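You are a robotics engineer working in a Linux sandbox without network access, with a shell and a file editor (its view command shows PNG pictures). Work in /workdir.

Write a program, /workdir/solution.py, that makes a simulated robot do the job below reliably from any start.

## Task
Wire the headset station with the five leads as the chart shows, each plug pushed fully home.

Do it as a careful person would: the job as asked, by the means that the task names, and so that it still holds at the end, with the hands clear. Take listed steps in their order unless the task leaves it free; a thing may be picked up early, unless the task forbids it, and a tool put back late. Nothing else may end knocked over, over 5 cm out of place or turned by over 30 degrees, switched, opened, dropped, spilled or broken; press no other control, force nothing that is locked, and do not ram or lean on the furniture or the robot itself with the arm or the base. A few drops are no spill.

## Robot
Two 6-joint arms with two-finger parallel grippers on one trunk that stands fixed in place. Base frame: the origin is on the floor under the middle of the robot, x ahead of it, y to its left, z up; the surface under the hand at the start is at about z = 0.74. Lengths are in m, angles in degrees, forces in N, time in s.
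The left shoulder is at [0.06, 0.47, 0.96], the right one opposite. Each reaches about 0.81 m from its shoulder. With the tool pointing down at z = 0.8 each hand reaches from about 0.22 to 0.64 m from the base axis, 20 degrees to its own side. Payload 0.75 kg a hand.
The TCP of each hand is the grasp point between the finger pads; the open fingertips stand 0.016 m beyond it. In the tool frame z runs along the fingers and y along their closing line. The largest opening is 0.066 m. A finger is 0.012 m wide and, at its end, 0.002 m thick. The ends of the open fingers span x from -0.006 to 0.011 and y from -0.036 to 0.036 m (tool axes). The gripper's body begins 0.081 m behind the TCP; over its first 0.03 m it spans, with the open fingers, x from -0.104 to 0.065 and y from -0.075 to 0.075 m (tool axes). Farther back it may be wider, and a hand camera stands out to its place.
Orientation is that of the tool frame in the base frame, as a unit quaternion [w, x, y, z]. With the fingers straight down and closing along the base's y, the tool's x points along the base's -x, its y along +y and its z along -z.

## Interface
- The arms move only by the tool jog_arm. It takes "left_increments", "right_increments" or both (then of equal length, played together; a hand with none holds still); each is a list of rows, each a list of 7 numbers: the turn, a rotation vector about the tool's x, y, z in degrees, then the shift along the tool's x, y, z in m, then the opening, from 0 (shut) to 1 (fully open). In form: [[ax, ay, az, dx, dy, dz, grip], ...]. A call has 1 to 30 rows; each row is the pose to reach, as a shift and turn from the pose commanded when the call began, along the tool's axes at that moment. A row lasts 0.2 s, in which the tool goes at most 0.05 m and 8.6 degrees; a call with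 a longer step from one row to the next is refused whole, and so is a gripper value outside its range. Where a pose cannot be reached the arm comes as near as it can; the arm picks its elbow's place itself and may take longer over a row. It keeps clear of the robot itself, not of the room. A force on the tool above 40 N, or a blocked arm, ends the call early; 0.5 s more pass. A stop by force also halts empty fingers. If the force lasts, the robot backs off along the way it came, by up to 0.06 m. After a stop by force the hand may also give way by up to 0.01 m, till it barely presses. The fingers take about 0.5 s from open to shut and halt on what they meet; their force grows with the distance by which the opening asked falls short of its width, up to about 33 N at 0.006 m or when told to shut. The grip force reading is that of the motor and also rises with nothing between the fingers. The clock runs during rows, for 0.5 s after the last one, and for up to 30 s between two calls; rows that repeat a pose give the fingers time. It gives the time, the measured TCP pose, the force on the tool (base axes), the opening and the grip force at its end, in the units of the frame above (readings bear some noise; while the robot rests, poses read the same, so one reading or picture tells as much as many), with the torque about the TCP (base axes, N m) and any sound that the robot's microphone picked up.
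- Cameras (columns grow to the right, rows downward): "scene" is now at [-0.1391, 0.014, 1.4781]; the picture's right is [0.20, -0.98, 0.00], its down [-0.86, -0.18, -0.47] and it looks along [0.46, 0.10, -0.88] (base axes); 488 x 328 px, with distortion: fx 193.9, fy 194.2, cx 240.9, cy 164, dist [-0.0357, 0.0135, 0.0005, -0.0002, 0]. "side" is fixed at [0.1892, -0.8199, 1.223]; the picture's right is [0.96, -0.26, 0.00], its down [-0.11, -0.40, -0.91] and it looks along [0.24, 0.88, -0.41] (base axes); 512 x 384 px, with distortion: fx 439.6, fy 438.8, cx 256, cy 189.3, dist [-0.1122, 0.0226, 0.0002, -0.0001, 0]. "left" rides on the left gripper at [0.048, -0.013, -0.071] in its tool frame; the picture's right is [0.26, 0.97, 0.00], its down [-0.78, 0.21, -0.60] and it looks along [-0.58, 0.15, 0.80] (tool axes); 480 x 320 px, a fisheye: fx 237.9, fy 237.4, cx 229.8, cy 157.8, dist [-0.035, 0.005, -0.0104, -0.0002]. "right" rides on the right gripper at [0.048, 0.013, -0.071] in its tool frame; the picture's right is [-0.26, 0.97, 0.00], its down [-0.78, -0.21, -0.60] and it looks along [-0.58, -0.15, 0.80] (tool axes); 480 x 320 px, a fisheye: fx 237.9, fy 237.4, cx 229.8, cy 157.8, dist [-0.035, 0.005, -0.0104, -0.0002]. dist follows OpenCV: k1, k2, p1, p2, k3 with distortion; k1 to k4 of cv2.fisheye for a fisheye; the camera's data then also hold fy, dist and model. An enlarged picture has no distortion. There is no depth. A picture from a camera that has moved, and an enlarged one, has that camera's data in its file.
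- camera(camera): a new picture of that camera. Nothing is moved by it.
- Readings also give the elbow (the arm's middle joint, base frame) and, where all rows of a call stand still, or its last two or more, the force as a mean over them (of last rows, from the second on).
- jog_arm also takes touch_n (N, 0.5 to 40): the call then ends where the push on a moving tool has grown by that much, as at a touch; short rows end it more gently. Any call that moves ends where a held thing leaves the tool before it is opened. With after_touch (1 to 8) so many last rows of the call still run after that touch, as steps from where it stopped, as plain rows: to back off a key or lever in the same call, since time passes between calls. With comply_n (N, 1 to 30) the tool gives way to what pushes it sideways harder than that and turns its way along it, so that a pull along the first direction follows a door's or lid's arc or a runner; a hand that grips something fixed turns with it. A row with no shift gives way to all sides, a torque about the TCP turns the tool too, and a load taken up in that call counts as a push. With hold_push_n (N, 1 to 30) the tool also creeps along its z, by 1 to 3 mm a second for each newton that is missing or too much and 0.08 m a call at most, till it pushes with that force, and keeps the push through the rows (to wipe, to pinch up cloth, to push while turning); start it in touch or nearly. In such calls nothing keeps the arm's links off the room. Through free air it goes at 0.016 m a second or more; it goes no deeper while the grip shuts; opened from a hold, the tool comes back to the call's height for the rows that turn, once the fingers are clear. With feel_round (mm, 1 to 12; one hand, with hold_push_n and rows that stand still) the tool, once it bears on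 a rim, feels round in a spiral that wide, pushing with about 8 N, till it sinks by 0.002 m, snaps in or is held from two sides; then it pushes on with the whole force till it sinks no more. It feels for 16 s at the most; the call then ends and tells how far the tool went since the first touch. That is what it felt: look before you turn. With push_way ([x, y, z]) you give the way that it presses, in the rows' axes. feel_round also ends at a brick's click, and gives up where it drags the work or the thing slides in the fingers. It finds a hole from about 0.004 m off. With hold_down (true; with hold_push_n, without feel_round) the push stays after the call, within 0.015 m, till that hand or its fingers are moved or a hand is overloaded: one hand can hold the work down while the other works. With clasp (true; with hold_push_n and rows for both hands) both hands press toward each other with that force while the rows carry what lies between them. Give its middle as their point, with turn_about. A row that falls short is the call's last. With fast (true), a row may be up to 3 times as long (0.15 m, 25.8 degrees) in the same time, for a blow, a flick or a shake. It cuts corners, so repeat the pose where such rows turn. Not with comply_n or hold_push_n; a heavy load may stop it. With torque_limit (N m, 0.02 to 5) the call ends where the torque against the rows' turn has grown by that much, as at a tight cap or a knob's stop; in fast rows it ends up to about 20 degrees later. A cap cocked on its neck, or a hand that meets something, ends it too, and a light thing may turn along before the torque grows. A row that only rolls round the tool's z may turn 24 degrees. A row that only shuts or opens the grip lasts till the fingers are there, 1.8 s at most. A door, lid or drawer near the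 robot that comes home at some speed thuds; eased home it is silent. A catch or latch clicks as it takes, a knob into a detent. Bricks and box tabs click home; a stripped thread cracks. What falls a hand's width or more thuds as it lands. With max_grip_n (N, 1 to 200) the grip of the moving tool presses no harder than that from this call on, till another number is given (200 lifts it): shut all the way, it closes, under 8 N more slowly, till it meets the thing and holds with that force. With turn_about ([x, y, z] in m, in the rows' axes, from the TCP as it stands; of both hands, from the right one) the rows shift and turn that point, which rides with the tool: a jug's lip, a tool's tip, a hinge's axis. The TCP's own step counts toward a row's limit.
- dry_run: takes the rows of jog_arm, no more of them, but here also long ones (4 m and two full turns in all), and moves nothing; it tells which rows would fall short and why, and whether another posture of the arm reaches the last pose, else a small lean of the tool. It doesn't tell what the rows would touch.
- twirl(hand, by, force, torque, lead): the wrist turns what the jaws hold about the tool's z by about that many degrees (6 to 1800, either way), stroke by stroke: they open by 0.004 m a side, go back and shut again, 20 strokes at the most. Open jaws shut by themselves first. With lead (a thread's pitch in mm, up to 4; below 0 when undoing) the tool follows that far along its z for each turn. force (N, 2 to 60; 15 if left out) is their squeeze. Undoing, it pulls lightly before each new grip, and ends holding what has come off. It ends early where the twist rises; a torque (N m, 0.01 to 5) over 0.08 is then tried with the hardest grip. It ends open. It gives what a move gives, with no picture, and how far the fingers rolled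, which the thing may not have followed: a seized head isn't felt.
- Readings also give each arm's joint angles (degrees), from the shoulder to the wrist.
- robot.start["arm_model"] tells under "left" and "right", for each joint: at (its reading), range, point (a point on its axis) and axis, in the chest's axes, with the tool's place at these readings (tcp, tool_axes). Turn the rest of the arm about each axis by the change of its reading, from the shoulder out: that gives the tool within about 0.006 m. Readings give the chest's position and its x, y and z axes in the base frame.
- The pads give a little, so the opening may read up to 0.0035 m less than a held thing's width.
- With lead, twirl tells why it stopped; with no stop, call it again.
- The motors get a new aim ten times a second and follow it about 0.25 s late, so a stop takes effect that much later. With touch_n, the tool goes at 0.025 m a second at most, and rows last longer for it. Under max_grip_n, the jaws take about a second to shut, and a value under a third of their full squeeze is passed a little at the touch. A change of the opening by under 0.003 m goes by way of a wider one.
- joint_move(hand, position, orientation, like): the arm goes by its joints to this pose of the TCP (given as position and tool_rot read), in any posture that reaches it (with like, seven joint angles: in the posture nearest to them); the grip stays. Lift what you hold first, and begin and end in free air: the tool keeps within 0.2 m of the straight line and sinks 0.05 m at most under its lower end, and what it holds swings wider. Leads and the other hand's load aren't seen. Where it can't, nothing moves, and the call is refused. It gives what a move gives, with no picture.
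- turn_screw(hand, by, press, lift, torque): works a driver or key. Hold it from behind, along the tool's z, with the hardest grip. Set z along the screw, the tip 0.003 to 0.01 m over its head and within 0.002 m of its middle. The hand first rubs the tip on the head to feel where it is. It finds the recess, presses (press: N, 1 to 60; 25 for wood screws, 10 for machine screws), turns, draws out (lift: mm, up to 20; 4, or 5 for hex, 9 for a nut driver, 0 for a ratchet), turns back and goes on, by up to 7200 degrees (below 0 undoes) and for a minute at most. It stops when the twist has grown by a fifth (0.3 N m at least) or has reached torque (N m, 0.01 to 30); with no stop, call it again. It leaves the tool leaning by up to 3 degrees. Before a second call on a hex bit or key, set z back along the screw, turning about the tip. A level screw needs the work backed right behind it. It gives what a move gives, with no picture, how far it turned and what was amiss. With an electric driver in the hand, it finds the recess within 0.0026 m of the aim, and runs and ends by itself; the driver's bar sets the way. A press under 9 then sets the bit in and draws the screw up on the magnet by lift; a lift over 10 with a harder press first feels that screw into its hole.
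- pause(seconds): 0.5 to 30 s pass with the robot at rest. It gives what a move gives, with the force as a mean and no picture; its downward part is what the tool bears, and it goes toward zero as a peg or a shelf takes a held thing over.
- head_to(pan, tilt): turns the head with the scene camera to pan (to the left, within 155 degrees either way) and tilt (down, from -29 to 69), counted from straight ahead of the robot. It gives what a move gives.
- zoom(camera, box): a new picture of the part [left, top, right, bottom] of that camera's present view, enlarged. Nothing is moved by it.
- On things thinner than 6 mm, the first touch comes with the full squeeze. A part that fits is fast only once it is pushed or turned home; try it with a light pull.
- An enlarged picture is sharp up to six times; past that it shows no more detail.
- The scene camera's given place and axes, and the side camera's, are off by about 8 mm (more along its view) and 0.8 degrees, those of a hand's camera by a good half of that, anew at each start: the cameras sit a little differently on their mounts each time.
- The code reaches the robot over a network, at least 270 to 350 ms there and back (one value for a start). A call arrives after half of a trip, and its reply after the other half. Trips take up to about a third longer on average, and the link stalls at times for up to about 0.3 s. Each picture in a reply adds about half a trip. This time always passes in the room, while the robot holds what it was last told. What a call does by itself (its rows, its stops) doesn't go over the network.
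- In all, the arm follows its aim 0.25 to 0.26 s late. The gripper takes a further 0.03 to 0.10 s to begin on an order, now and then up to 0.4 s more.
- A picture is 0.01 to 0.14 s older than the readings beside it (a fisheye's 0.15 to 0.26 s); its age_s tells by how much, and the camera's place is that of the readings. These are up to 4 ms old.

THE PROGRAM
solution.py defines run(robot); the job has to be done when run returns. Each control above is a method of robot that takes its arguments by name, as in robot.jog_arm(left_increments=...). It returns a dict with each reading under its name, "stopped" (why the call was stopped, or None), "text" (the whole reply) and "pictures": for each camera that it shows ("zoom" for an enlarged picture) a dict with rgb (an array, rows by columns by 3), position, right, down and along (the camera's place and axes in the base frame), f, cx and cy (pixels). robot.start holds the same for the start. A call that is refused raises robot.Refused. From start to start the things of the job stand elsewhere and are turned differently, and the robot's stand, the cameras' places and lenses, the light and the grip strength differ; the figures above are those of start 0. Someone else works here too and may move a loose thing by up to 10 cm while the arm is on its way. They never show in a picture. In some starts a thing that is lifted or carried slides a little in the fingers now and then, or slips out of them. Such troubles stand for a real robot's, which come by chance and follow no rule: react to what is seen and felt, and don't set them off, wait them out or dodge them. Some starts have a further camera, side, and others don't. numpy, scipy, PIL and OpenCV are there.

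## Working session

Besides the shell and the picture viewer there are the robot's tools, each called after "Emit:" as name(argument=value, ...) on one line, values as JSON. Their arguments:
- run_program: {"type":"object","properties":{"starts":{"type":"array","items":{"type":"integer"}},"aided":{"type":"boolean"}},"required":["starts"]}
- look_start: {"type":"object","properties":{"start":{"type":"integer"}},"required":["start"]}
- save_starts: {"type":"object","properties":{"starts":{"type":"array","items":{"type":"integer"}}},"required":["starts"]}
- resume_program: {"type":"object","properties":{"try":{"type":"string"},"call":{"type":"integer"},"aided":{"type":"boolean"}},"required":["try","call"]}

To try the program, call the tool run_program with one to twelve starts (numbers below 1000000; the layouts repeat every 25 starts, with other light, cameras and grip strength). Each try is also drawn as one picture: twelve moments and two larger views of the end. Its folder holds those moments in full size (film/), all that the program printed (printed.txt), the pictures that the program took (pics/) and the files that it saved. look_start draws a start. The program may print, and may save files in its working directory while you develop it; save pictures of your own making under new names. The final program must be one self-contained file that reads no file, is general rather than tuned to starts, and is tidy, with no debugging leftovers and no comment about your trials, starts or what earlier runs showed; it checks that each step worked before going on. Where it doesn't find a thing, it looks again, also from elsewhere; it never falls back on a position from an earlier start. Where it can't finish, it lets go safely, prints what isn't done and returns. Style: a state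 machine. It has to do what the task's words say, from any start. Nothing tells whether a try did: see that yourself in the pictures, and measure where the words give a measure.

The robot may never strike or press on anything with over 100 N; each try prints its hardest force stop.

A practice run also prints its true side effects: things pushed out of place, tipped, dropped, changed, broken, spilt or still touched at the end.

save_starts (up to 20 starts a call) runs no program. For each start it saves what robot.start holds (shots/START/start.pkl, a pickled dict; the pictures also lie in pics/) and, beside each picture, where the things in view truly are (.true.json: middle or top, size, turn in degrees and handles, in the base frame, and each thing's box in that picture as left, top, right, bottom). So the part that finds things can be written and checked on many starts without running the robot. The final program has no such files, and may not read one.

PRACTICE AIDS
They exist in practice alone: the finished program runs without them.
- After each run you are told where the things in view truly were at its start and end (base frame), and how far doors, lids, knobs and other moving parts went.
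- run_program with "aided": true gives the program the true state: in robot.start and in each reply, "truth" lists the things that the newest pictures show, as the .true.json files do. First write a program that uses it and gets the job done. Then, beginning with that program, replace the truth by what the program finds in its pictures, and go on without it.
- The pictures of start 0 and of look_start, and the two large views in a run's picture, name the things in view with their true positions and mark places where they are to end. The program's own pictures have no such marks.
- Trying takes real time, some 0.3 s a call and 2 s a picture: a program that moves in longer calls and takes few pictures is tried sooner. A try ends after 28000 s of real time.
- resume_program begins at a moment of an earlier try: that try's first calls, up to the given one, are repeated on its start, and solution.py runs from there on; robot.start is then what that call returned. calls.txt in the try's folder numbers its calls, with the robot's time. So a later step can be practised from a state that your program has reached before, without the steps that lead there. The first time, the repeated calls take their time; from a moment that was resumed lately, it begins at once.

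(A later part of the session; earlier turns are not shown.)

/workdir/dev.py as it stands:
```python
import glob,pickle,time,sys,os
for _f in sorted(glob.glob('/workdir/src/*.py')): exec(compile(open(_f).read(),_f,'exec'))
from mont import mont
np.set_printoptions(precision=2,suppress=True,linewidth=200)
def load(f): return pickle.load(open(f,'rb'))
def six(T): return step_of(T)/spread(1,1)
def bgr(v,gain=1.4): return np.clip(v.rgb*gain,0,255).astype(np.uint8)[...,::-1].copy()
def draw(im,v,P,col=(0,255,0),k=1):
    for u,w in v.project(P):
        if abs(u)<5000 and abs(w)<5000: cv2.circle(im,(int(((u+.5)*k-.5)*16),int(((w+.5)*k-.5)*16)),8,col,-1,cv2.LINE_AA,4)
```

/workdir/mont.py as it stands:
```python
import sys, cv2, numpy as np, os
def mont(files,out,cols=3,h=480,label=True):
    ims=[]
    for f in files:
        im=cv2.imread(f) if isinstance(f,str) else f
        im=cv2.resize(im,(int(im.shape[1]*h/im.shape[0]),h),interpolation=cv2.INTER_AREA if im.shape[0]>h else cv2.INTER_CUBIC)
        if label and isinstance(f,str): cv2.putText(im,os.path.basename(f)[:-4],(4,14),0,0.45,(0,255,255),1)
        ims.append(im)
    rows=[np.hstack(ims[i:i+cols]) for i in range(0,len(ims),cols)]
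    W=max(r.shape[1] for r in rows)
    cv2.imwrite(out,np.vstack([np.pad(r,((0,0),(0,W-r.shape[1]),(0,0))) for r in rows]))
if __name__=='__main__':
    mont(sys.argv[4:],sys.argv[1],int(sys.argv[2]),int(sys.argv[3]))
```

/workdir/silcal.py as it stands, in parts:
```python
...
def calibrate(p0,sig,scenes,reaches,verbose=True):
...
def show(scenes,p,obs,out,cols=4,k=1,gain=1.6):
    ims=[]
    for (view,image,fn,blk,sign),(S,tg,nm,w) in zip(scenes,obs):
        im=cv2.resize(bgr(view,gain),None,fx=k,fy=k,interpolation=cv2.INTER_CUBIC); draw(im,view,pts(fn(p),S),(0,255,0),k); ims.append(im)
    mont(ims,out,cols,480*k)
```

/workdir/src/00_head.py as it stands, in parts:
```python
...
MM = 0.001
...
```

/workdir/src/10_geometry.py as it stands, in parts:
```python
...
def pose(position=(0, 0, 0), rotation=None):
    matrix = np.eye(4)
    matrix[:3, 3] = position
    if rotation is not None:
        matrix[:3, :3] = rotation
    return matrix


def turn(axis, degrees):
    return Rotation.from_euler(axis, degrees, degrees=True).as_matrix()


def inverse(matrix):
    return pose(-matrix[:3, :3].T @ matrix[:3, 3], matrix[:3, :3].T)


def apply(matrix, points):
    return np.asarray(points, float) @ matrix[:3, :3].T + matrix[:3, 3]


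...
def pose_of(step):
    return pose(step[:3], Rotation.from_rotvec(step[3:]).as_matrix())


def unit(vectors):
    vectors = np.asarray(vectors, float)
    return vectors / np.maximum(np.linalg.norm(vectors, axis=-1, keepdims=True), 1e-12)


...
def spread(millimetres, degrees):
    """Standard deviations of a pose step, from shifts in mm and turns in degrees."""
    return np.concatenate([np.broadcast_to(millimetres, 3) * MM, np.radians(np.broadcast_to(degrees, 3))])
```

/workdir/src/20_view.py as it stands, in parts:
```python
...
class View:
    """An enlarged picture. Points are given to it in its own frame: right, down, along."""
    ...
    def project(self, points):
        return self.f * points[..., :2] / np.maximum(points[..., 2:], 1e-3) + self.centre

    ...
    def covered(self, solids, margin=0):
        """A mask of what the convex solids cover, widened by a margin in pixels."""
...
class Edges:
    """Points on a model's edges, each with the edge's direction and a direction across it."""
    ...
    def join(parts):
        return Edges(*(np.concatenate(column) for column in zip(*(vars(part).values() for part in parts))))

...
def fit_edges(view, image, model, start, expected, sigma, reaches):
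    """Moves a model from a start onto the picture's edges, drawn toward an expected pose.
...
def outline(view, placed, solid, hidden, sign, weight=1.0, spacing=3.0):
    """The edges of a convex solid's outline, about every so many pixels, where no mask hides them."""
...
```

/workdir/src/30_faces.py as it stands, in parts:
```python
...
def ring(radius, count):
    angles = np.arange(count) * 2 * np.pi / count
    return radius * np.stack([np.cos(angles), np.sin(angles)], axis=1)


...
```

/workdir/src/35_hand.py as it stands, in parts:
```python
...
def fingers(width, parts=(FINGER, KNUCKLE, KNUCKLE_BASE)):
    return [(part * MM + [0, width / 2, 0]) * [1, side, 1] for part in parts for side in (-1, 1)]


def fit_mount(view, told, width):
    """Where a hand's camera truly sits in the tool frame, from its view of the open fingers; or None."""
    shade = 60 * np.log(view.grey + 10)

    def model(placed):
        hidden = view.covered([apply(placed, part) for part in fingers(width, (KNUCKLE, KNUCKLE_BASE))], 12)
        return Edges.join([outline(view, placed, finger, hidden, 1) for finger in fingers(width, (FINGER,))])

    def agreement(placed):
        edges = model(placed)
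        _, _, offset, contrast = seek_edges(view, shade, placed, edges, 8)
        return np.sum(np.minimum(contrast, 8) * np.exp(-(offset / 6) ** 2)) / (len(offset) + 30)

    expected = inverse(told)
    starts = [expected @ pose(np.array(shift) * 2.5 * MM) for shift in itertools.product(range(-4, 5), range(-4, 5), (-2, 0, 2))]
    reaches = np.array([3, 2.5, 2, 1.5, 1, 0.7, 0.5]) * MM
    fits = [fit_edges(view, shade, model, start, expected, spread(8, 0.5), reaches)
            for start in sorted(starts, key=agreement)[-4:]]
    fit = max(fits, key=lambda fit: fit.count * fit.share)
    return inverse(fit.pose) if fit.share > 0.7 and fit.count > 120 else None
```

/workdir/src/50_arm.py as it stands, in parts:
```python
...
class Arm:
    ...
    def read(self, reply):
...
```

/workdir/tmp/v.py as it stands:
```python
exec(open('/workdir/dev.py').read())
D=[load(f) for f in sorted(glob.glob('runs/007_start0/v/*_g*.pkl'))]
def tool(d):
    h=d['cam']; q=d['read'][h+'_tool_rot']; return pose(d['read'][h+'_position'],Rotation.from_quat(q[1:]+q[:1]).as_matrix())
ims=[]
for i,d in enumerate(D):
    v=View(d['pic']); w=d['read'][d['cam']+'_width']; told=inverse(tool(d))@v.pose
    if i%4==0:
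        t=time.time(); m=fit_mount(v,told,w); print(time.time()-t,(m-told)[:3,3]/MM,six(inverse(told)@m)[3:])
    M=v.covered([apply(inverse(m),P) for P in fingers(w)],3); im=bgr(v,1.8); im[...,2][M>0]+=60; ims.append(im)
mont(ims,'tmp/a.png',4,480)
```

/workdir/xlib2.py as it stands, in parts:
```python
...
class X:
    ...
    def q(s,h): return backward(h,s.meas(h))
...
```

View /workdir/tmp/a.png

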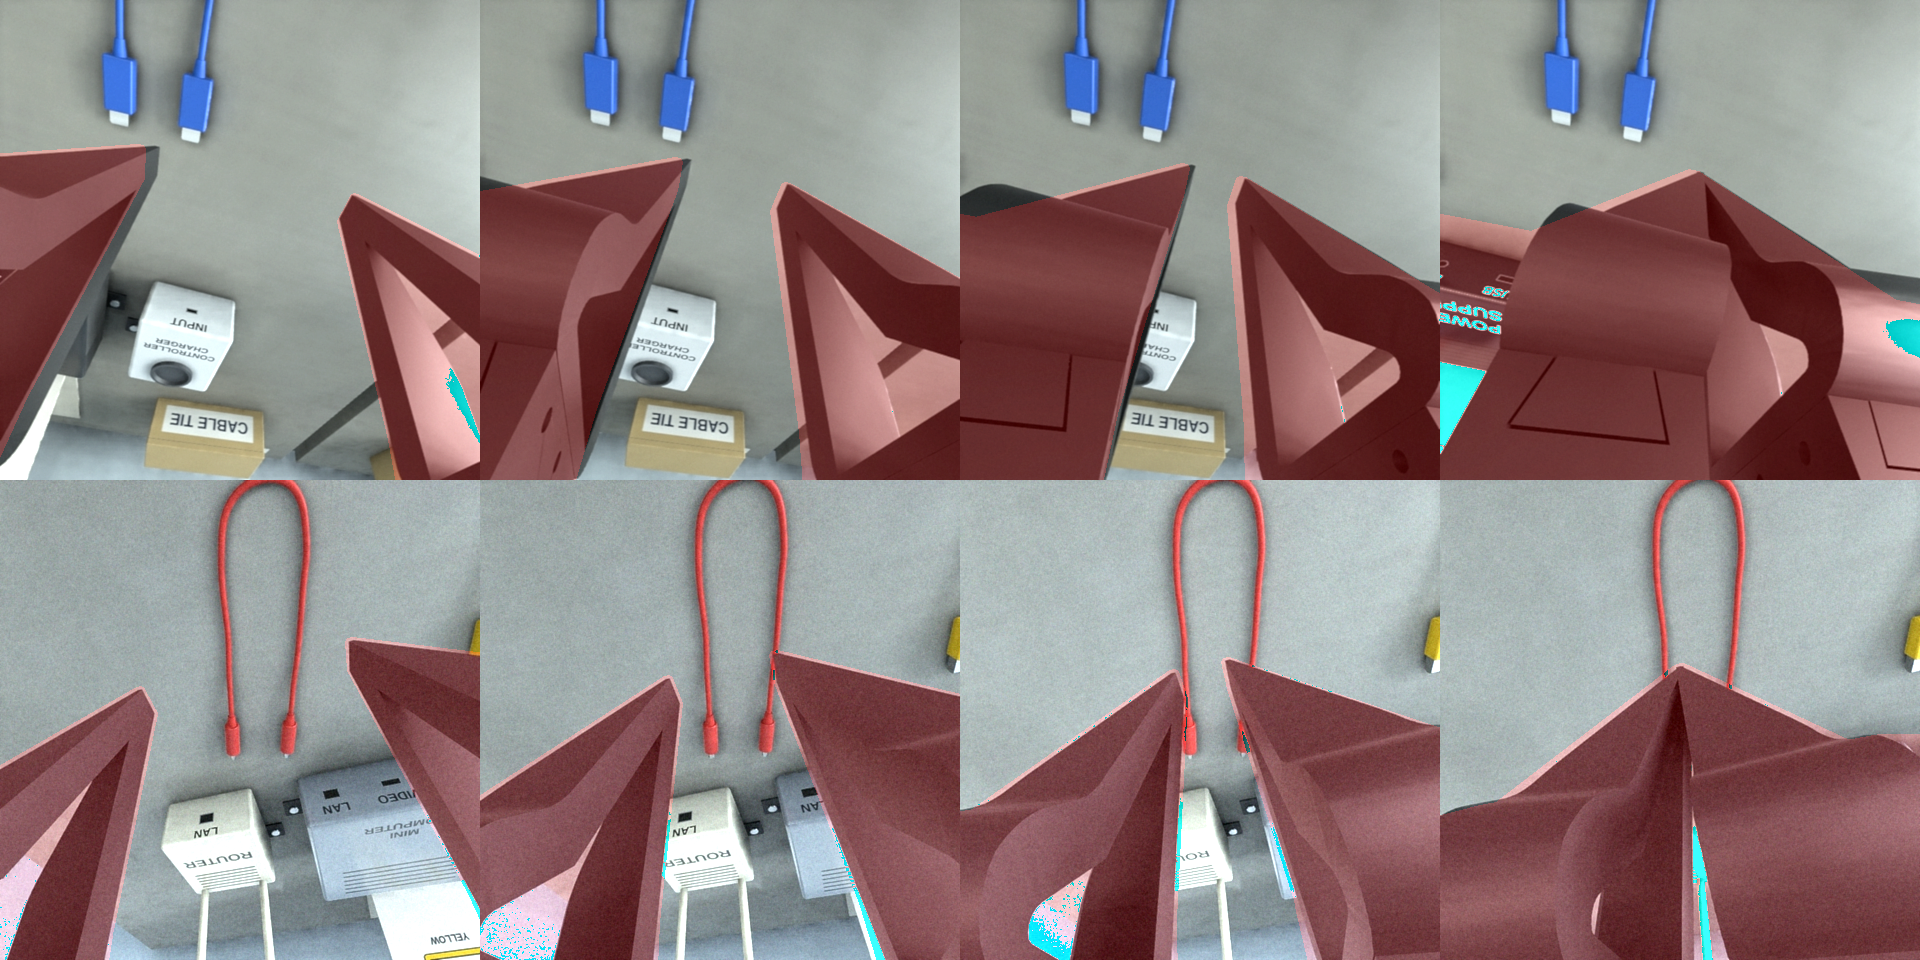

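```bash
cd /workdir; python3 - <<'E'
import re
s=open('src/35_hand.py').read()
a=s.index("    expected = inverse(told)"); 
s=s[:a]+'''    expected, shifts = inverse(told), np.arange(-5, 6) * 2.2 * MM
    reaches = np.array([3, 2.5, 2, 1.5, 1, 0.7, 0.5]) * MM
    fits = []
    for depth in np.arange(-3, 4) * 4 * MM:
        start = max((pose([x, y, depth]) @ expected for x in shifts for y in shifts), key=agreement)
        fits.append(fit_edges(view, shade, model, start, expected, spread(8, 0.5), reaches))
    fit = max(fits, key=lambda fit: fit.count * fit.share ** 2)
    return inverse(fit.pose) if fit.share > 0.8 and fit.count > 120 else None


'''
open('src/35_hand.py','w').write(s)
E
python3 tmp/v.py; python3 - <<'E'
exec(open('/workdir/dev.py').read())
d=load(glob.glob('runs/006_start18/v/004*.pkl')[0]); print(d.keys()); 
for t in d['truth']: print(t)
import json
t=json.load(open('shots/0/pics/'+sorted(os.listdir('shots/0/pics'))[2])); print(sorted(os.listdir('shots/0/pics'))); print(t)
E
```

```text
1.0430474281311035 [-5.96 -3.7  -0.92] [-0.19 -0.06  0.01]
1.0740606784820557 [-2.28 -2.15  6.08] [ 0.11  0.1  -0.36]
dict_keys(['pic', 'cam', 'truth', 'read'])
{'name': 'white lead', 'centre': [0.344, 0.017, 0.743], 'corners': [[0.277, 0.03, 0.742], [0.281, -0.002, 0.742], [0.425, 0.0, 0.745], [0.421, 0.048, 0.744]], 'top_z': 0.745}
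{'name': 'white plug', 'centre': [0.441, 0.05, 0.744], 'size': [0.014, 0.009, 0.044], 'yaw': -85.0, 'tilt': 90, 'foot_top_z': [0.74, 0.749]}
{'name': 'white plug', 'centre': [0.448, 0.002, 0.745], 'size': [0.018, 0.01, 0.05], 'yaw': -85.0, 'tilt': 90, 'foot_top_z': [0.74, 0.749]}
{'name': 'red lead', 'centre': [0.334, -0.299, 0.743], 'corners': [[0.265, -0.29, 0.742], [0.272, -0.323, 0.742], [0.415, -0.316, 0.746], [0.411, -0.268, 0.746]], 'top_z': 0.746}
{'name': 'red plug', 'centre': [0.433, -0.266, 0.746], 'size': [0.012, 0.012, 0.048], 'yaw': -85.0, 'tilt': 90, 'foot_top_z': [0.74, 0.752]}
{'name': 'red plug', 'centre': [0.437, -0.314, 0.746], 'size': [0.012, 0.012, 0.048], 'yaw': -85.0, 'tilt': 90, 'foot_top_z': [0.74, 0.752]}
{'name': 'black lead', 'centre': [0.324, 0.212, 0.743], 'corners': [[0.249, 0.241, 0.742], [0.387, 0.139, 0.745], [0.414, 0.179, 0.745], [0.275, 0.268, 0.742]], 'top_z': 0.746}
{'name': 'black plug', 'centre': [0.433, 0.165, 0.745], 'size': [0.021, 0.011, 0.05], 'yaw': -125.0, 'tilt': 90, 'foot_top_z': [0.74, 0.751]}
{'name': 'black plug', 'centre': [0.406, 0.126, 0.745], 'size': [0.021, 0.011, 0.05], 'yaw': -125.0, 'tilt': 90, 'foot_top_z': [0.74, 0.751]}
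{'name': 'blue lead', 'centre': [0.347, 0.31, 0.743], 'corners': [[0.282, 0.309, 0.742], [0.421, 0.272, 0.745], [0.429, 0.32, 0.745], [0.289, 0.337, 0.742]], 'top_z': 0.745}
{'name': 'blue plug', 'centre': [0.452, 0.316, 0.745], 'size': [0.018, 0.01, 0.05], 'yaw': -100.0, 'tilt': 90, 'foot_top_z': [0.74, 0.749]}
{'name': 'blue plug', 'centre': [0.444, 0.268, 0.745], 'size': [0.018, 0.01, 0.05], 'yaw': -100.0, 'tilt': 90, 'foot_top_z': [0.74, 0.749]}
{'name': 'yellow lead', 'centre': [0.326, -0.072, 0.743], 'corners': [[0.264, -0.055, 0.742], [0.267, -0.091, 0.742], [0.405, -0.096, 0.746], [0.405, -0.048, 0.746]], 'top_z': 0.747}
{'name': 'yellow plug', 'centre': [0.428, -0.048, 0.746], 'size': [0.014, 0.013, 0.05], 'yaw': -90.0, 'tilt': 90, 'foot_top_z': [0.74, 0.753]}
{'name': 'yellow plug', 'centre': [0.428, -0.096, 0.746], 'size': [0.014, 0.013, 0.05], 'yaw': -90.0, 'tilt': 90, 'foot_top_z': [0.74, 0.753]}
{'name': 'wiring chart', 'centre': [0.804, 0.08, 0.873], 'size': [0.42, 0.193, 0.265], 'yaw': -89.0, 'tilt': 0, 'foot_top_z': [0.74, 1.005]}
['000_left.json', '000_left.png', '000_left.true.json', '000_right.json', '000_right.png', '000_right.true.json', '000_scene.json', '000_scene.png', '000_scene.true.json', '000_side.json', '000_side.png', '000_side.true.json']
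{'time_s': 0.0, 'things': [{'name': 'white lead', 'centre': [0.326, -0.013, 0.744], 'corners': [[0.263, 0.004, 0.745], [0.262, -0.029, 0.742], [0.404, -0.052, 0.745], [0.402, 0.045, 0.745]], 'top_z': 0.746, 'box': [73, -68, 171, 56]}, {'name': 'white plug', 'centre': [0.42, 0.054, 0.745], 'size': [0.014, 0.009, 0.044], 'yaw': -63.0, 'tilt': 89, 'foot_top_z': [0.74, 0.75], 'box': [136, 40, 157, 74]}, {'name': 'white plug', 'centre': [0.427, -0.052, 0.745], 'size': [0.018, 0.01, 0.05], 'yaw': -91.0, 'tilt': 90, 'foot_top_z': [0.74, 0.749], 'box': [71, 31, 93, 69]}, {'name': 'red lead', 'centre': [0.372, -0.286, 0.743], 'corners': [[0.306, -0.288, 0.742], [0.443, -0.329, 0.746], [0.455, -0.282, 0.746], [0.31, -0.254, 0.742]], 'top_z': 0.746, 'box': [-11, -22, 37, 66]}, {'name': 'red plug', 'centre': [0.477, -0.287, 0.746], 'size': [0.012, 0.012, 0.048], 'yaw': -104.0, 'tilt': 90, 'foot_top_z': [0.74, 0.752], 'box': [-7, 53, 6, 81]}, {'name': 'red plug', 'centre': [0.465, -0.334, 0.746], 'size': [0.012, 0.012, 0.048], 'yaw': -104.0, 'tilt': 90, 'foot_top_z': [0.74, 0.752], 'box': [-14, 47, -2, 74]}, {'name': 'black lead', 'centre': [0.359, 0.052, 0.743], 'corners': [[0.288, 0.029, 0.742], [0.304, -0.004, 0.744], [0.455, 0.087, 0.746], [0.428, 0.105, 0.747]], 'top_z': 0.747, 'box': [99, -48, 194, 91]}, {'name': 'black plug', 'centre': [0.45, 0.112, 0.746], 'size': [0.021, 0.011, 0.05], 'yaw': -72.0, 'tilt': 88, 'foot_top_z': [0.74, 0.753], 'box': [171, 69, 191, 105]}, {'name': 'black plug', 'centre': [0.475, 0.098, 0.746], 'size': [0.021, 0.011, 0.05], 'yaw': -62.0, 'tilt': 90, 'foot_top_z': [0.74, 0.752], 'box': [159, 83, 179, 119]}, {'name': 'blue lead', 'centre': [0.263, 0.228, 0.743], 'corners': [[0.2, 0.238, 0.742], [0.205, 0.206, 0.742], [0.345, 0.212, 0.745], [0.34, 0.26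, 0.745]], 'top_z': 0.745, 'box': [266, -63, 367, 56]}, {'name': 'blue plug', 'centre': [0.363, 0.262, 0.745], 'size': [0.018, 0.01, 0.05], 'yaw': -84.0, 'tilt': 90, 'foot_top_z': [0.74, 0.749], 'box': [299, 44, 324, 84]}, {'name': 'blue plug', 'centre': [0.368, 0.215, 0.745], 'size': [0.018, 0.01, 0.05], 'yaw': -84.0, 'tilt': 90, 'foot_top_z': [0.74, 0.749], 'box': [265, 34, 290, 74]}, {'name': 'yellow lead', 'centre': [0.329, -0.111, 0.743], 'corners': [[0.267, -0.094, 0.742], [0.27, -0.13, 0.742], [0.408, -0.137, 0.746], [0.409, -0.089, 0.746]], 'top_z': 0.747, 'box': [21, -65, 112, 54]}, {'name': 'yellow plug', 'centre': [0.432, -0.089, 0.746], 'size': [0.014, 0.013, 0.05], 'yaw': -91.0, 'tilt': 90, 'foot_top_z': [0.74, 0.753], 'box': [52, 32, 74, 70]}, {'name': 'yellow plug', 'centre': [0.431, -0.137, 0.746], 'size': [0.014, 0.013, 0.05], 'yaw': -91.0, 'tilt': 90, 'foot_top_z': [0.74, 0.753], 'box': [32, 29, 54, 68]}]}
```

```bash
cd /workdir; cat > plugcal.py <<'E'
exec(open('/workdir/silcal.py').read())
BALL=unit(np.array([v for v in itertools.product((-1,-.4,0,.4,1),repeat=3) if max(np.abs(v))==1]))
def solids(g,rnd):
    L,W,H,r,tl,tw,th,ch,cl,bl,b0,b1=g
    R=ring(1,24)
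    if rnd:
        body=np.vstack([np.c_[np.full(24,x),R*rr] for x,rr in ((0,W/2-r),(-.3*r,W/2-.3*r),(-r,W/2),(-L+r,W/2),(-L+.3*r,W/2-.3*r),(-L,W/2-r))])
        tip=np.vstack([np.c_[np.full(24,x),R*rr] for x,rr in ((0,tw/2),(tl-cl,tw/2),(tl,tw/2-ch))])
    else:
        body=np.vstack([[-L/2,0,0]+s*(np.array([L,W,H])/2-r)+r*BALL[(BALL*s>=0).all(1)] for s in np.array(list(itertools.product((-1,1),repeat=3)))])
        tip=np.array([[x,a*(tw/2-c),b*(th/2-c)] for x,c in ((0,0),(tl-cl,0),(tl,ch)) for a in (-1,1) for b in (-1,1)])
    boot=np.vstack([np.c_[np.full(24,x),R*rr] for x,rr in ((-L,b0),(-L-bl,b1))])
    return [body*MM,tip*MM,boot*MM]
def tool(d):
    h=d['cam']; q=d['read'][h+'_tool_rot']; return pose(d['read'][h+'_position'],Rotation.from_quat(q[1:]+q[:1]).as_matrix())
if __name__=='__main__':
  name=sys.argv[1]
  SET={'A':([4,5,6,13,14,15],[38,18,9.5,1.2,12,12,4.5,.8,1.5,12,3.6,2.6],50),'RJ':([16,17,18],[36,14,13,1.2,14,11.7,8,.8,1.5,12,3.6,2.6],50),'DC':([19,20,21],[38,12,12,1.2,10,5.5,5.5,.8,1.5,12,3.6,2.6],48)}
  CEN={4:(290,212),5:(318,285),6:(298,232),13:(230,232),14:(266,225),15:(253,220),16:(230,238),17:(262,218),18:(260,222),19:(228,252),20:(266,222),21:(262,228)}
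  ns,g0,tot=SET[name]; g0=np.array(g0,float); NG=len(g0); sc=[]; P0=[]
  for k,n in enumerate(ns):
    d=load(glob.glob(f'runs/006_start18/v/{n:03d}*.pkl')[0]); v=View(d['pic']); h=d['cam']
    mount=inverse(tool(d))@v.pose
    v.hidden=cv2.dilate(((v.grey<38)&(np.ptp(v.smooth,axis=2)<12)).astype(np.uint8),np.ones((9,9)))&v.covered([apply(inverse(mount),P) for P in fingers(0.066)],80)
    c=[t for t in d['truth'] if 'plug' in t['name'] and abs(t['size'][2]-tot*MM)<1e-4 and abs(t['size'][0]-g0[1]*MM)<1e-4]
    T=min([inverse(v.pose)@pose(t['centre'],turn('z',t['yaw']+90))@pose([(tot/2-g0[4])*MM,0,0]) for t in c],key=lambda T:np.linalg.norm(v.project(T[:3,3])-CEN[n]))
    mid=apply(T,[-g0[0]/2*MM,0,0]); T[:3,3]+=v.ray(CEN[n])*mid[2]-mid
    S=solids(g0,name=='DC'); img=v.smooth
    def model(p):
        return Edges.join([outline(v,p,S[0],v.hidden|v.covered([apply(p,S[2])],3),0),outline(v,p,S[2],v.hidden|v.covered([apply(p,S[0])],3),0)])
    f=max([fit_edges(v,img,model,pose(T[:3,3]*s,T[:3,:3]@turn('z',a)),T,spread(20,5),np.array([4,3,3,2,2,1,1,.6])*MM) for s in (.9,1,1.1) for a in (-5,0,5)],key=lambda f:f.share)
    print(n,f.share,f.count,six(inverse(T)@f.pose),f.sigma/spread(1,1),v.f,f.pose[2,3])
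    def fn(p,k=k,T=f.pose): return [apply(T@pose_of(p[NG+6*k:NG+6*k+6]*spread(1,1)),s) for s in solids(p[:NG],name=='DC')]
    sc.append((v,img,fn,[[2],[0],[0]],[0,0,0]))
  p0=np.r_[g0,np.zeros(6*len(ns))]; sig=np.r_[3,.003,.5,.5,3,1,1,.3,.5,3,1,1,np.tile([5,5,5,3,3,3],len(ns))]
  p,obs=calibrate(p0,sig,sc,[12,8,5,3,3]); print('L,W,H,r,tl,tw,th,ch,cl,bl,b0,b1',p[:NG]); print(p[NG:].reshape(-1,6))
  show(sc,p,obs,f'tmp/{name}.png',3,1,1.3)
E
for n in A RJ DC; do python3 plugcal.py $n; done; python3 -c "
import cv2,numpy as np
cv2.imwrite('tmp/a.png',np.vstack([cv2.imread(f'tmp/{n}.png') for n in ('A','RJ','DC')]))"
```

```text
4 0.7198443579766537 185 [-2.89 -1.96  7.7   1.76  2.25 -2.56] [0.12 0.11 0.51 1.73 1.61 0.16] 662.9 0.10508822729541897
5 0.6142131979695431 242 [  5.96  -0.54  -3.42 -11.93   2.73  -0.75] [0.16 0.06 0.12 0.75 0.33 0.14] 717.8 0.10927411266359911
6 0.7236467236467237 254 [ 1.96 -0.66  2.01  3.12  3.44 -2.15] [0.2  0.06 0.14 0.66 0.34 0.11] 625.1 0.10697807821470733
13 0.6245210727969349 163 [-1.21 -0.33 -3.51 -2.49 -1.02 -2.64] [0.31 0.19 0.9  2.01 2.03 0.46] 623.7 0.12125013622008707
14 0.610738255033557 182 [-1.14 -1.75 -1.39  0.07  0.37 -1.54] [0.48 0.13 0.39 1.48 1.01 0.34] 706.2 0.10572568532269558
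15 0.6105263157894737 174 [-0.28  2.11 -1.6   1.63  0.92 -1.22] [0.49 0.69 0.78 1.46 1.03 0.94] 681.9 0.12631899683874354
12 [0.63 1.02 0.3  0.5  0.36 0.47]
8 [0.46 0.86 0.27 0.33 0.24 0.22]
5 [0.3  0.58 0.22 0.17 0.13 0.17]
3 [0.18 0.25 0.13 0.1  0.09 0.12]
3 [0.16 0.32 0.15 0.07 0.08 0.12]
L,W,H,r,tl,tw,th,ch,cl,bl,b0,b1 [36.25 18.    9.68  1.78  8.89 12.1   4.29  1.18  1.95 11.98  3.42  1.78]
[[-0.04 -0.03  0.78 -0.09 -1.15 -0.08]
 [-2.42 -0.56  1.72 -2.74 -2.86 -1.34]
 [-2.17  0.27  1.9  -0.17 -3.3   0.55]
 [-0.4  -0.33  1.74  0.69 -0.95 -0.2 ]
 [-1.73 -0.43  1.48  0.22 -1.23 -0.14]
 [-0.92 -1.71  1.78  0.17 -0.7  -0.8 ]]
16 0.5521235521235521 143 [ -0.63   0.02  -6.57 -12.07  -6.46  -4.16] [0.34 0.78 1.84 2.35 2.42 1.01] 626.5 0.1235375379252982
17 0.6917808219178082 202 [ 2.61 -2.6   1.76 -0.76 -0.61 -1.85] [0.21 0.1  0.18 0.58 0.4  0.19] 676.4 0.10642533931859784
18 0.5516014234875445 155 [-3.96 -1.61  2.56  0.21 -0.62 -2.84] [0.17 0.38 0.42 2.28 1.08 0.98] 650.0 0.11772170133874933
12 [0.6  0.81 0.53]
8 [0.49 0.86 0.37]
5 [0.32 0.64 0.21]
3 [0.16 0.4  0.12]
3 [0.15 0.28 0.11]
L,W,H,r,tl,tw,th,ch,cl,bl,b0,b1 [33.38 14.   12.53  0.87 11.24 11.51  8.15  0.5   0.97 13.82  3.62  1.8 ]
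[[-0.89 -1.06  2.7   3.58  1.68  0.45]
 [-3.5  -1.06  3.11  3.63 -3.78 -0.8 ]
 [-0.26 -0.37  0.34 -0.55  0.42 -0.05]]
19 0.7559808612440191 158 [  9.25   1.25 -30.5    0.62   3.98  -2.25] [0.29 0.13 0.6  9.47 2.9  0.35] 645.5 0.14947876406637586
20 0.6357388316151202 185 [-0.42 -0.69 -2.05  0.8   6.97  0.45] [0.42 0.1  0.29 5.82 0.67 0.24] 682.5 0.11153609741694859
21 0.6691176470588235 182 [ 0.7  -0.01 -3.75  0.35 11.96  3.32] [0.48 0.14 0.26 7.87 0.54 0.26] 615.4 0.1188404343524643
12 [0.59 0.44 0.62]
8 [0.32 0.2  0.24]
5 [0.35 0.21 0.2 ]
3 [0.41 0.26 0.22]
3 [0.37 0.25 0.19]
L,W,H,r,tl,tw,th,ch,cl,bl,b0,b1 [32.2  12.   12.    0.94  9.06  5.46  5.5   0.85  1.39 11.    4.16  2.57]
[[-8.66 -1.09 17.94  2.74 -2.47  0.07]
 [-2.68 -0.49  1.59  1.71 -4.05 -1.14]
 [-4.38 -1.06  2.5  -0.76 -8.14 -3.54]]
```

View /workdir/tmp/a.png

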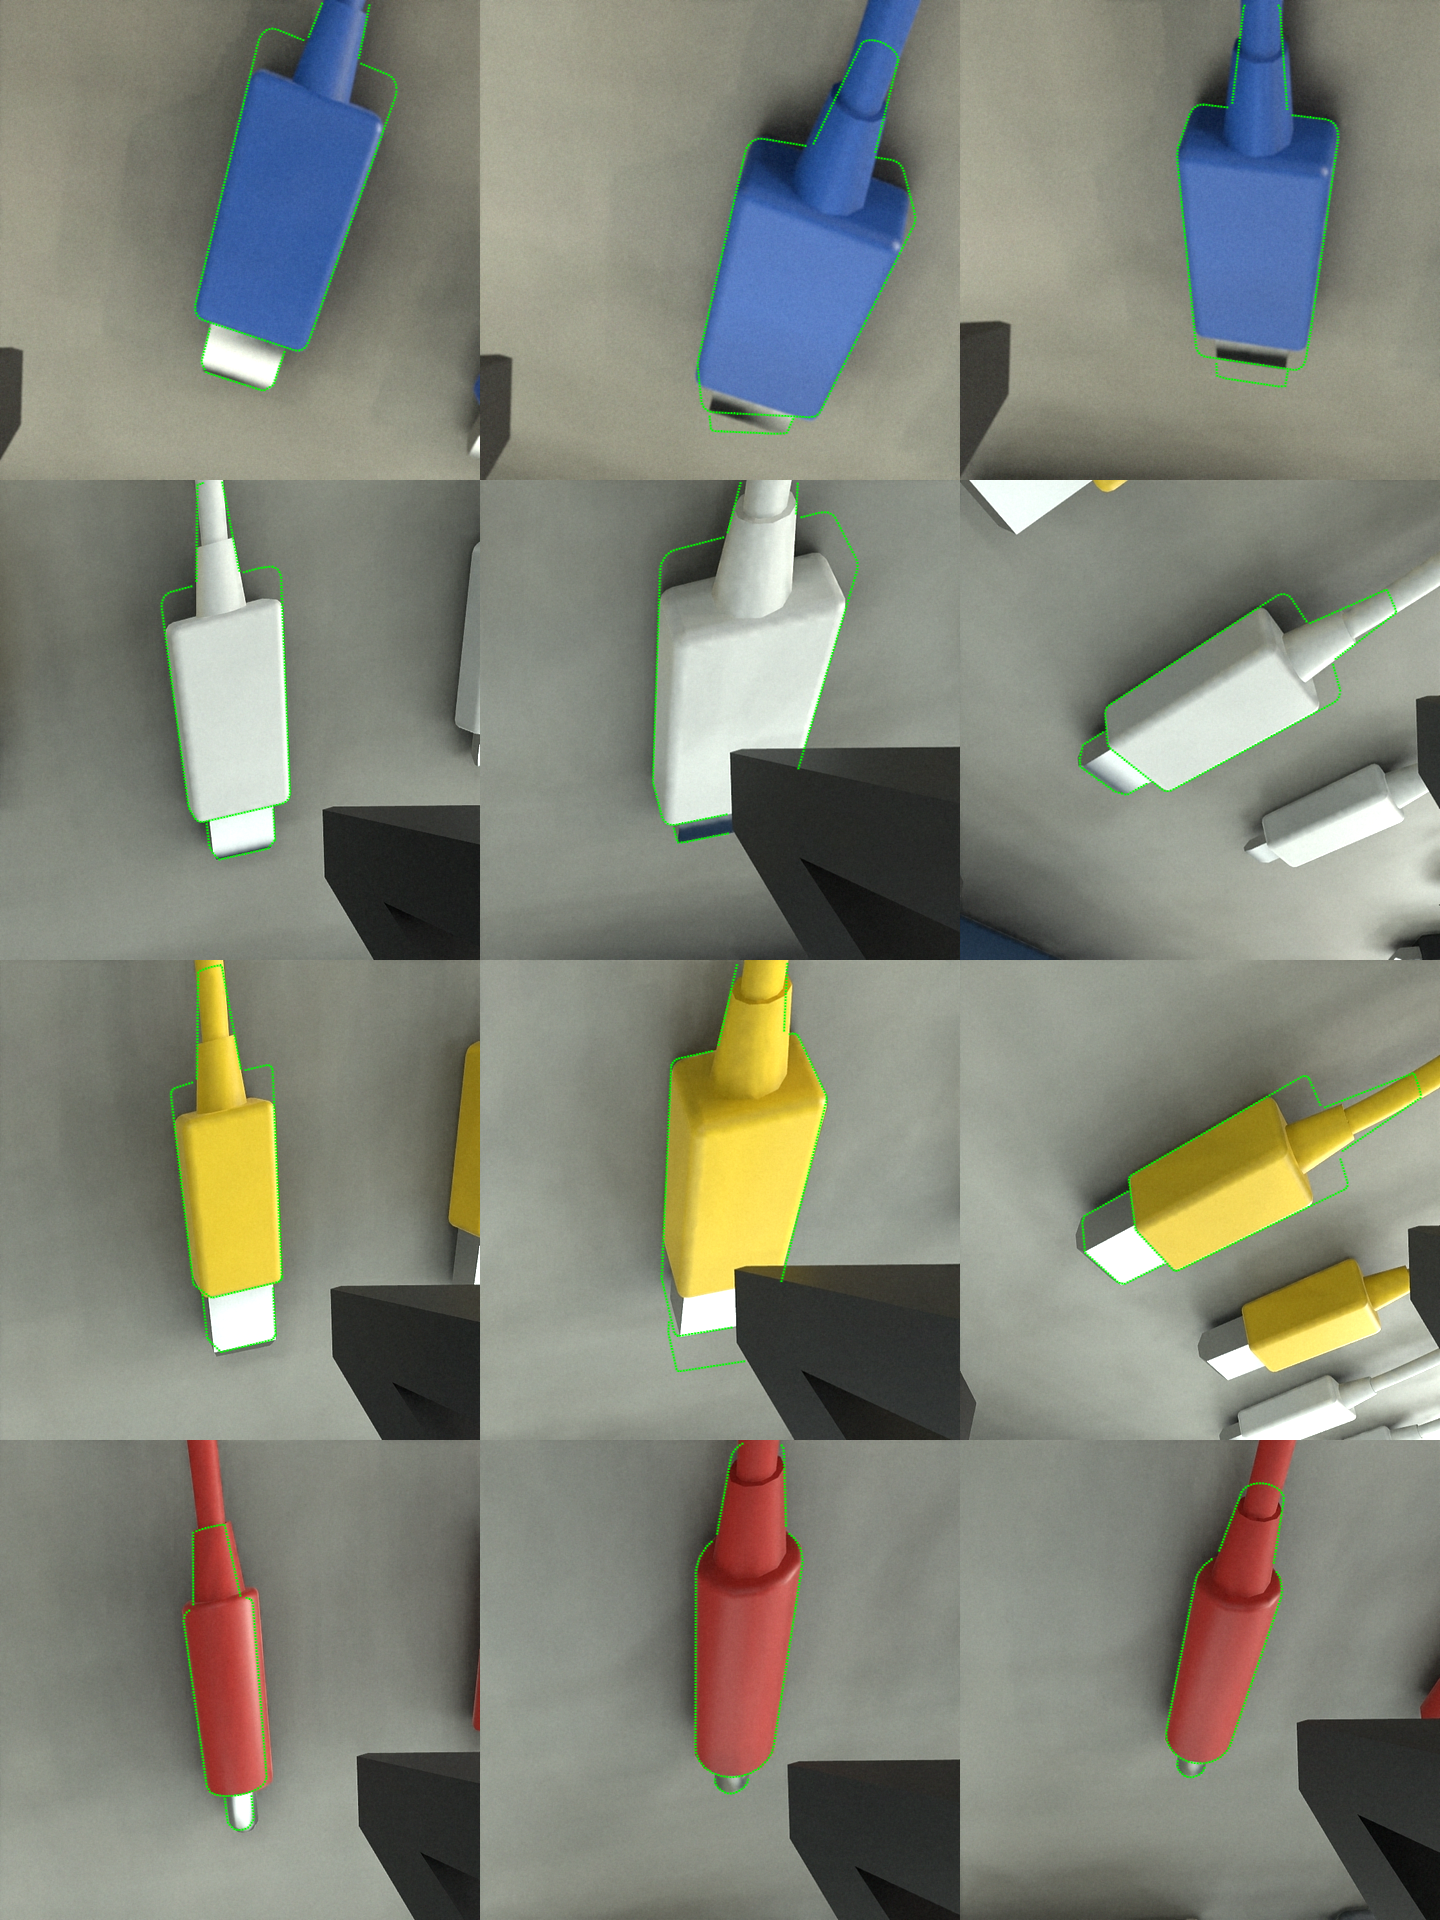

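```bash
cd /workdir; sed -i "s/\[38,18,9.5,1.2,12,12,4.5,.8,1.5,12,3.6,2.6\]/[32,18,9.5,1.2,9,12,4.5,1,1.8,9,3.6,2.6]/; s/\[36,14,13,1.2,14,11.7,8,.8,1.5,12,3.6,2.6\]/[28,14,13,1.2,13,11.7,8,1,1.8,9,3.6,2.6]/; s/\[38,12,12,1.2,10,5.5,5.5,.8,1.5,12,3.6,2.6\]/[30,12,12,1.2,9,5.5,5.5,1,1.8,9,3.6,2.6]/" plugcal.py; for n in A RJ DC; do python3 plugcal.py $n; done; python3 -c "
import cv2,numpy as np
cv2.imwrite('tmp/a.png',np.vstack([cv2.imread(f'tmp/{n}.png') for n in ('A','RJ','DC')]))"
```

```text
4 0.8461538461538461 253 [-0.45 -2.36 11.66 -2.28  2.29 -2.51] [0.04 0.05 0.27 0.58 0.92 0.13] 662.9 0.10500396584149191
5 0.8016528925619835 291 [-0.83 -1.3   3.47  3.43  0.51 -1.41] [0.1  0.05 0.09 0.4  0.25 0.1 ] 717.8 0.10286943611192079
6 0.63125 202 [-4.8   0.32  9.33  1.49 -1.93 -1.65] [0.19 0.07 0.18 0.77 0.55 0.16] 625.1 0.10044696180853069
13 0.8594377510040161 214 [ 0.56 -1.    1.07 -0.72 -0.3  -2.41] [0.06 0.09 0.42 0.98 1.32 0.27] 623.7 0.12053232350216553
14 0.7233333333333334 217 [-3.34 -3.41  3.38  0.65 -1.18 -1.8 ] [0.14 0.06 0.14 0.64 0.32 0.18] 706.2 0.10475748509277369
15 0.8412698412698413 212 [ 0.37 -1.86  2.51 -1.48  0.02 -2.32] [0.11 0.24 0.23 0.68 0.54 0.54] 681.9 0.12354904163303618
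12 [0.25 0.22 0.22 0.18 0.16 0.16]
8 [0.24 0.17 0.15 0.13 0.1  0.21]
5 [0.25 0.17 0.14 0.1  0.09 0.15]
3 [0.23 0.15 0.12 0.09 0.09 0.08]
3 [0.23 0.15 0.12 0.08 0.1  0.07]
L,W,H,r,tl,tw,th,ch,cl,bl,b0,b1 [32.   18.    9.64  1.75  7.76 11.96  4.61  0.63  1.09  8.87  4.01  2.77]
[[-0.09 -0.03  0.71 -0.42 -1.27 -0.28]
 [-0.53  0.01  0.7  -0.01 -0.66  0.05]
 [-0.5  -0.14 -1.09  1.38  3.11 -0.23]
 [-0.21 -0.21  1.39 -0.35 -1.58 -0.37]
 [-1.01 -0.31  0.95  0.04  0.2   0.09]
 [-0.32 -0.79  0.72  1.67  0.18  0.23]]
16 0.7948717948717948 186 [-0.12 -1.3   2.58 -4.02 -0.9  -2.76] [0.06 0.11 0.43 0.58 0.95 0.3 ] 626.5 0.11733184227160748
17 0.6883561643835616 201 [-5.37 -3.79  5.46  0.17  0.09 -1.8 ] [0.21 0.08 0.21 0.5  0.5  0.2 ] 676.4 0.09884183912599939
18 0.8078602620087336 185 [-0.35 -2.78  3.74 -0.82  1.3  -1.51] [0.08 0.25 0.27 2.33 1.06 1.02] 650.0 0.11844079378064175
12 [0.32 0.17 0.19]
8 [0.21 0.09 0.11]
5 [0.12 0.09 0.09]
3 [0.06 0.08 0.08]
3 [0.06 0.08 0.08]
L,W,H,r,tl,tw,th,ch,cl,bl,b0,b1 [26.95 14.   12.57  1.56 11.14 11.32  7.79  1.17  0.66  8.56  3.87  2.72]
[[-1.5  -1.    4.72  2.89 -0.06  0.04]
 [-2.3  -0.68  2.03  0.73 -0.99 -0.23]
 [-1.67 -3.33  3.42  0.19 -1.25 -1.17]]
19 0.8868778280542986 196 [-0.14 -0.94  4.75 -6.03 -2.47 -2.53] [0.08 0.16 0.62 3.4  2.41 0.56] 645.5 0.11676513764359016
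20 0.8109090909090909 223 [-4.26 -2.9   5.7   0.89 -3.51 -2.69] [0.23 0.07 0.19 4.19 0.6  0.2 ] 682.5 0.1061581868519313
21 0.8283261802575107 193 [-4.38 -3.72  5.42 -3.11 -1.9  -2.71] [0.48 0.22 0.35 4.98 1.01 0.51] 615.4 0.11117073851167011
12 [0.21 0.21 0.27]
8 [0.17 0.19 0.17]
5 [0.18 0.17 0.15]
3 [0.16 0.15 0.12]
3 [0.16 0.15 0.13]
L,W,H,r,tl,tw,th,ch,cl,bl,b0,b1 [30.5  12.   12.    1.08  8.79  3.41  5.5   1.17  0.92  8.98  4.08  2.83]
[[ 0.6   0.49 -2.01 -2.65  1.41  0.21]
 [ 0.43  0.17 -0.6   1.27  1.86  0.51]
 [ 0.59  0.32 -0.66 -0.56  1.43  0.67]]
```

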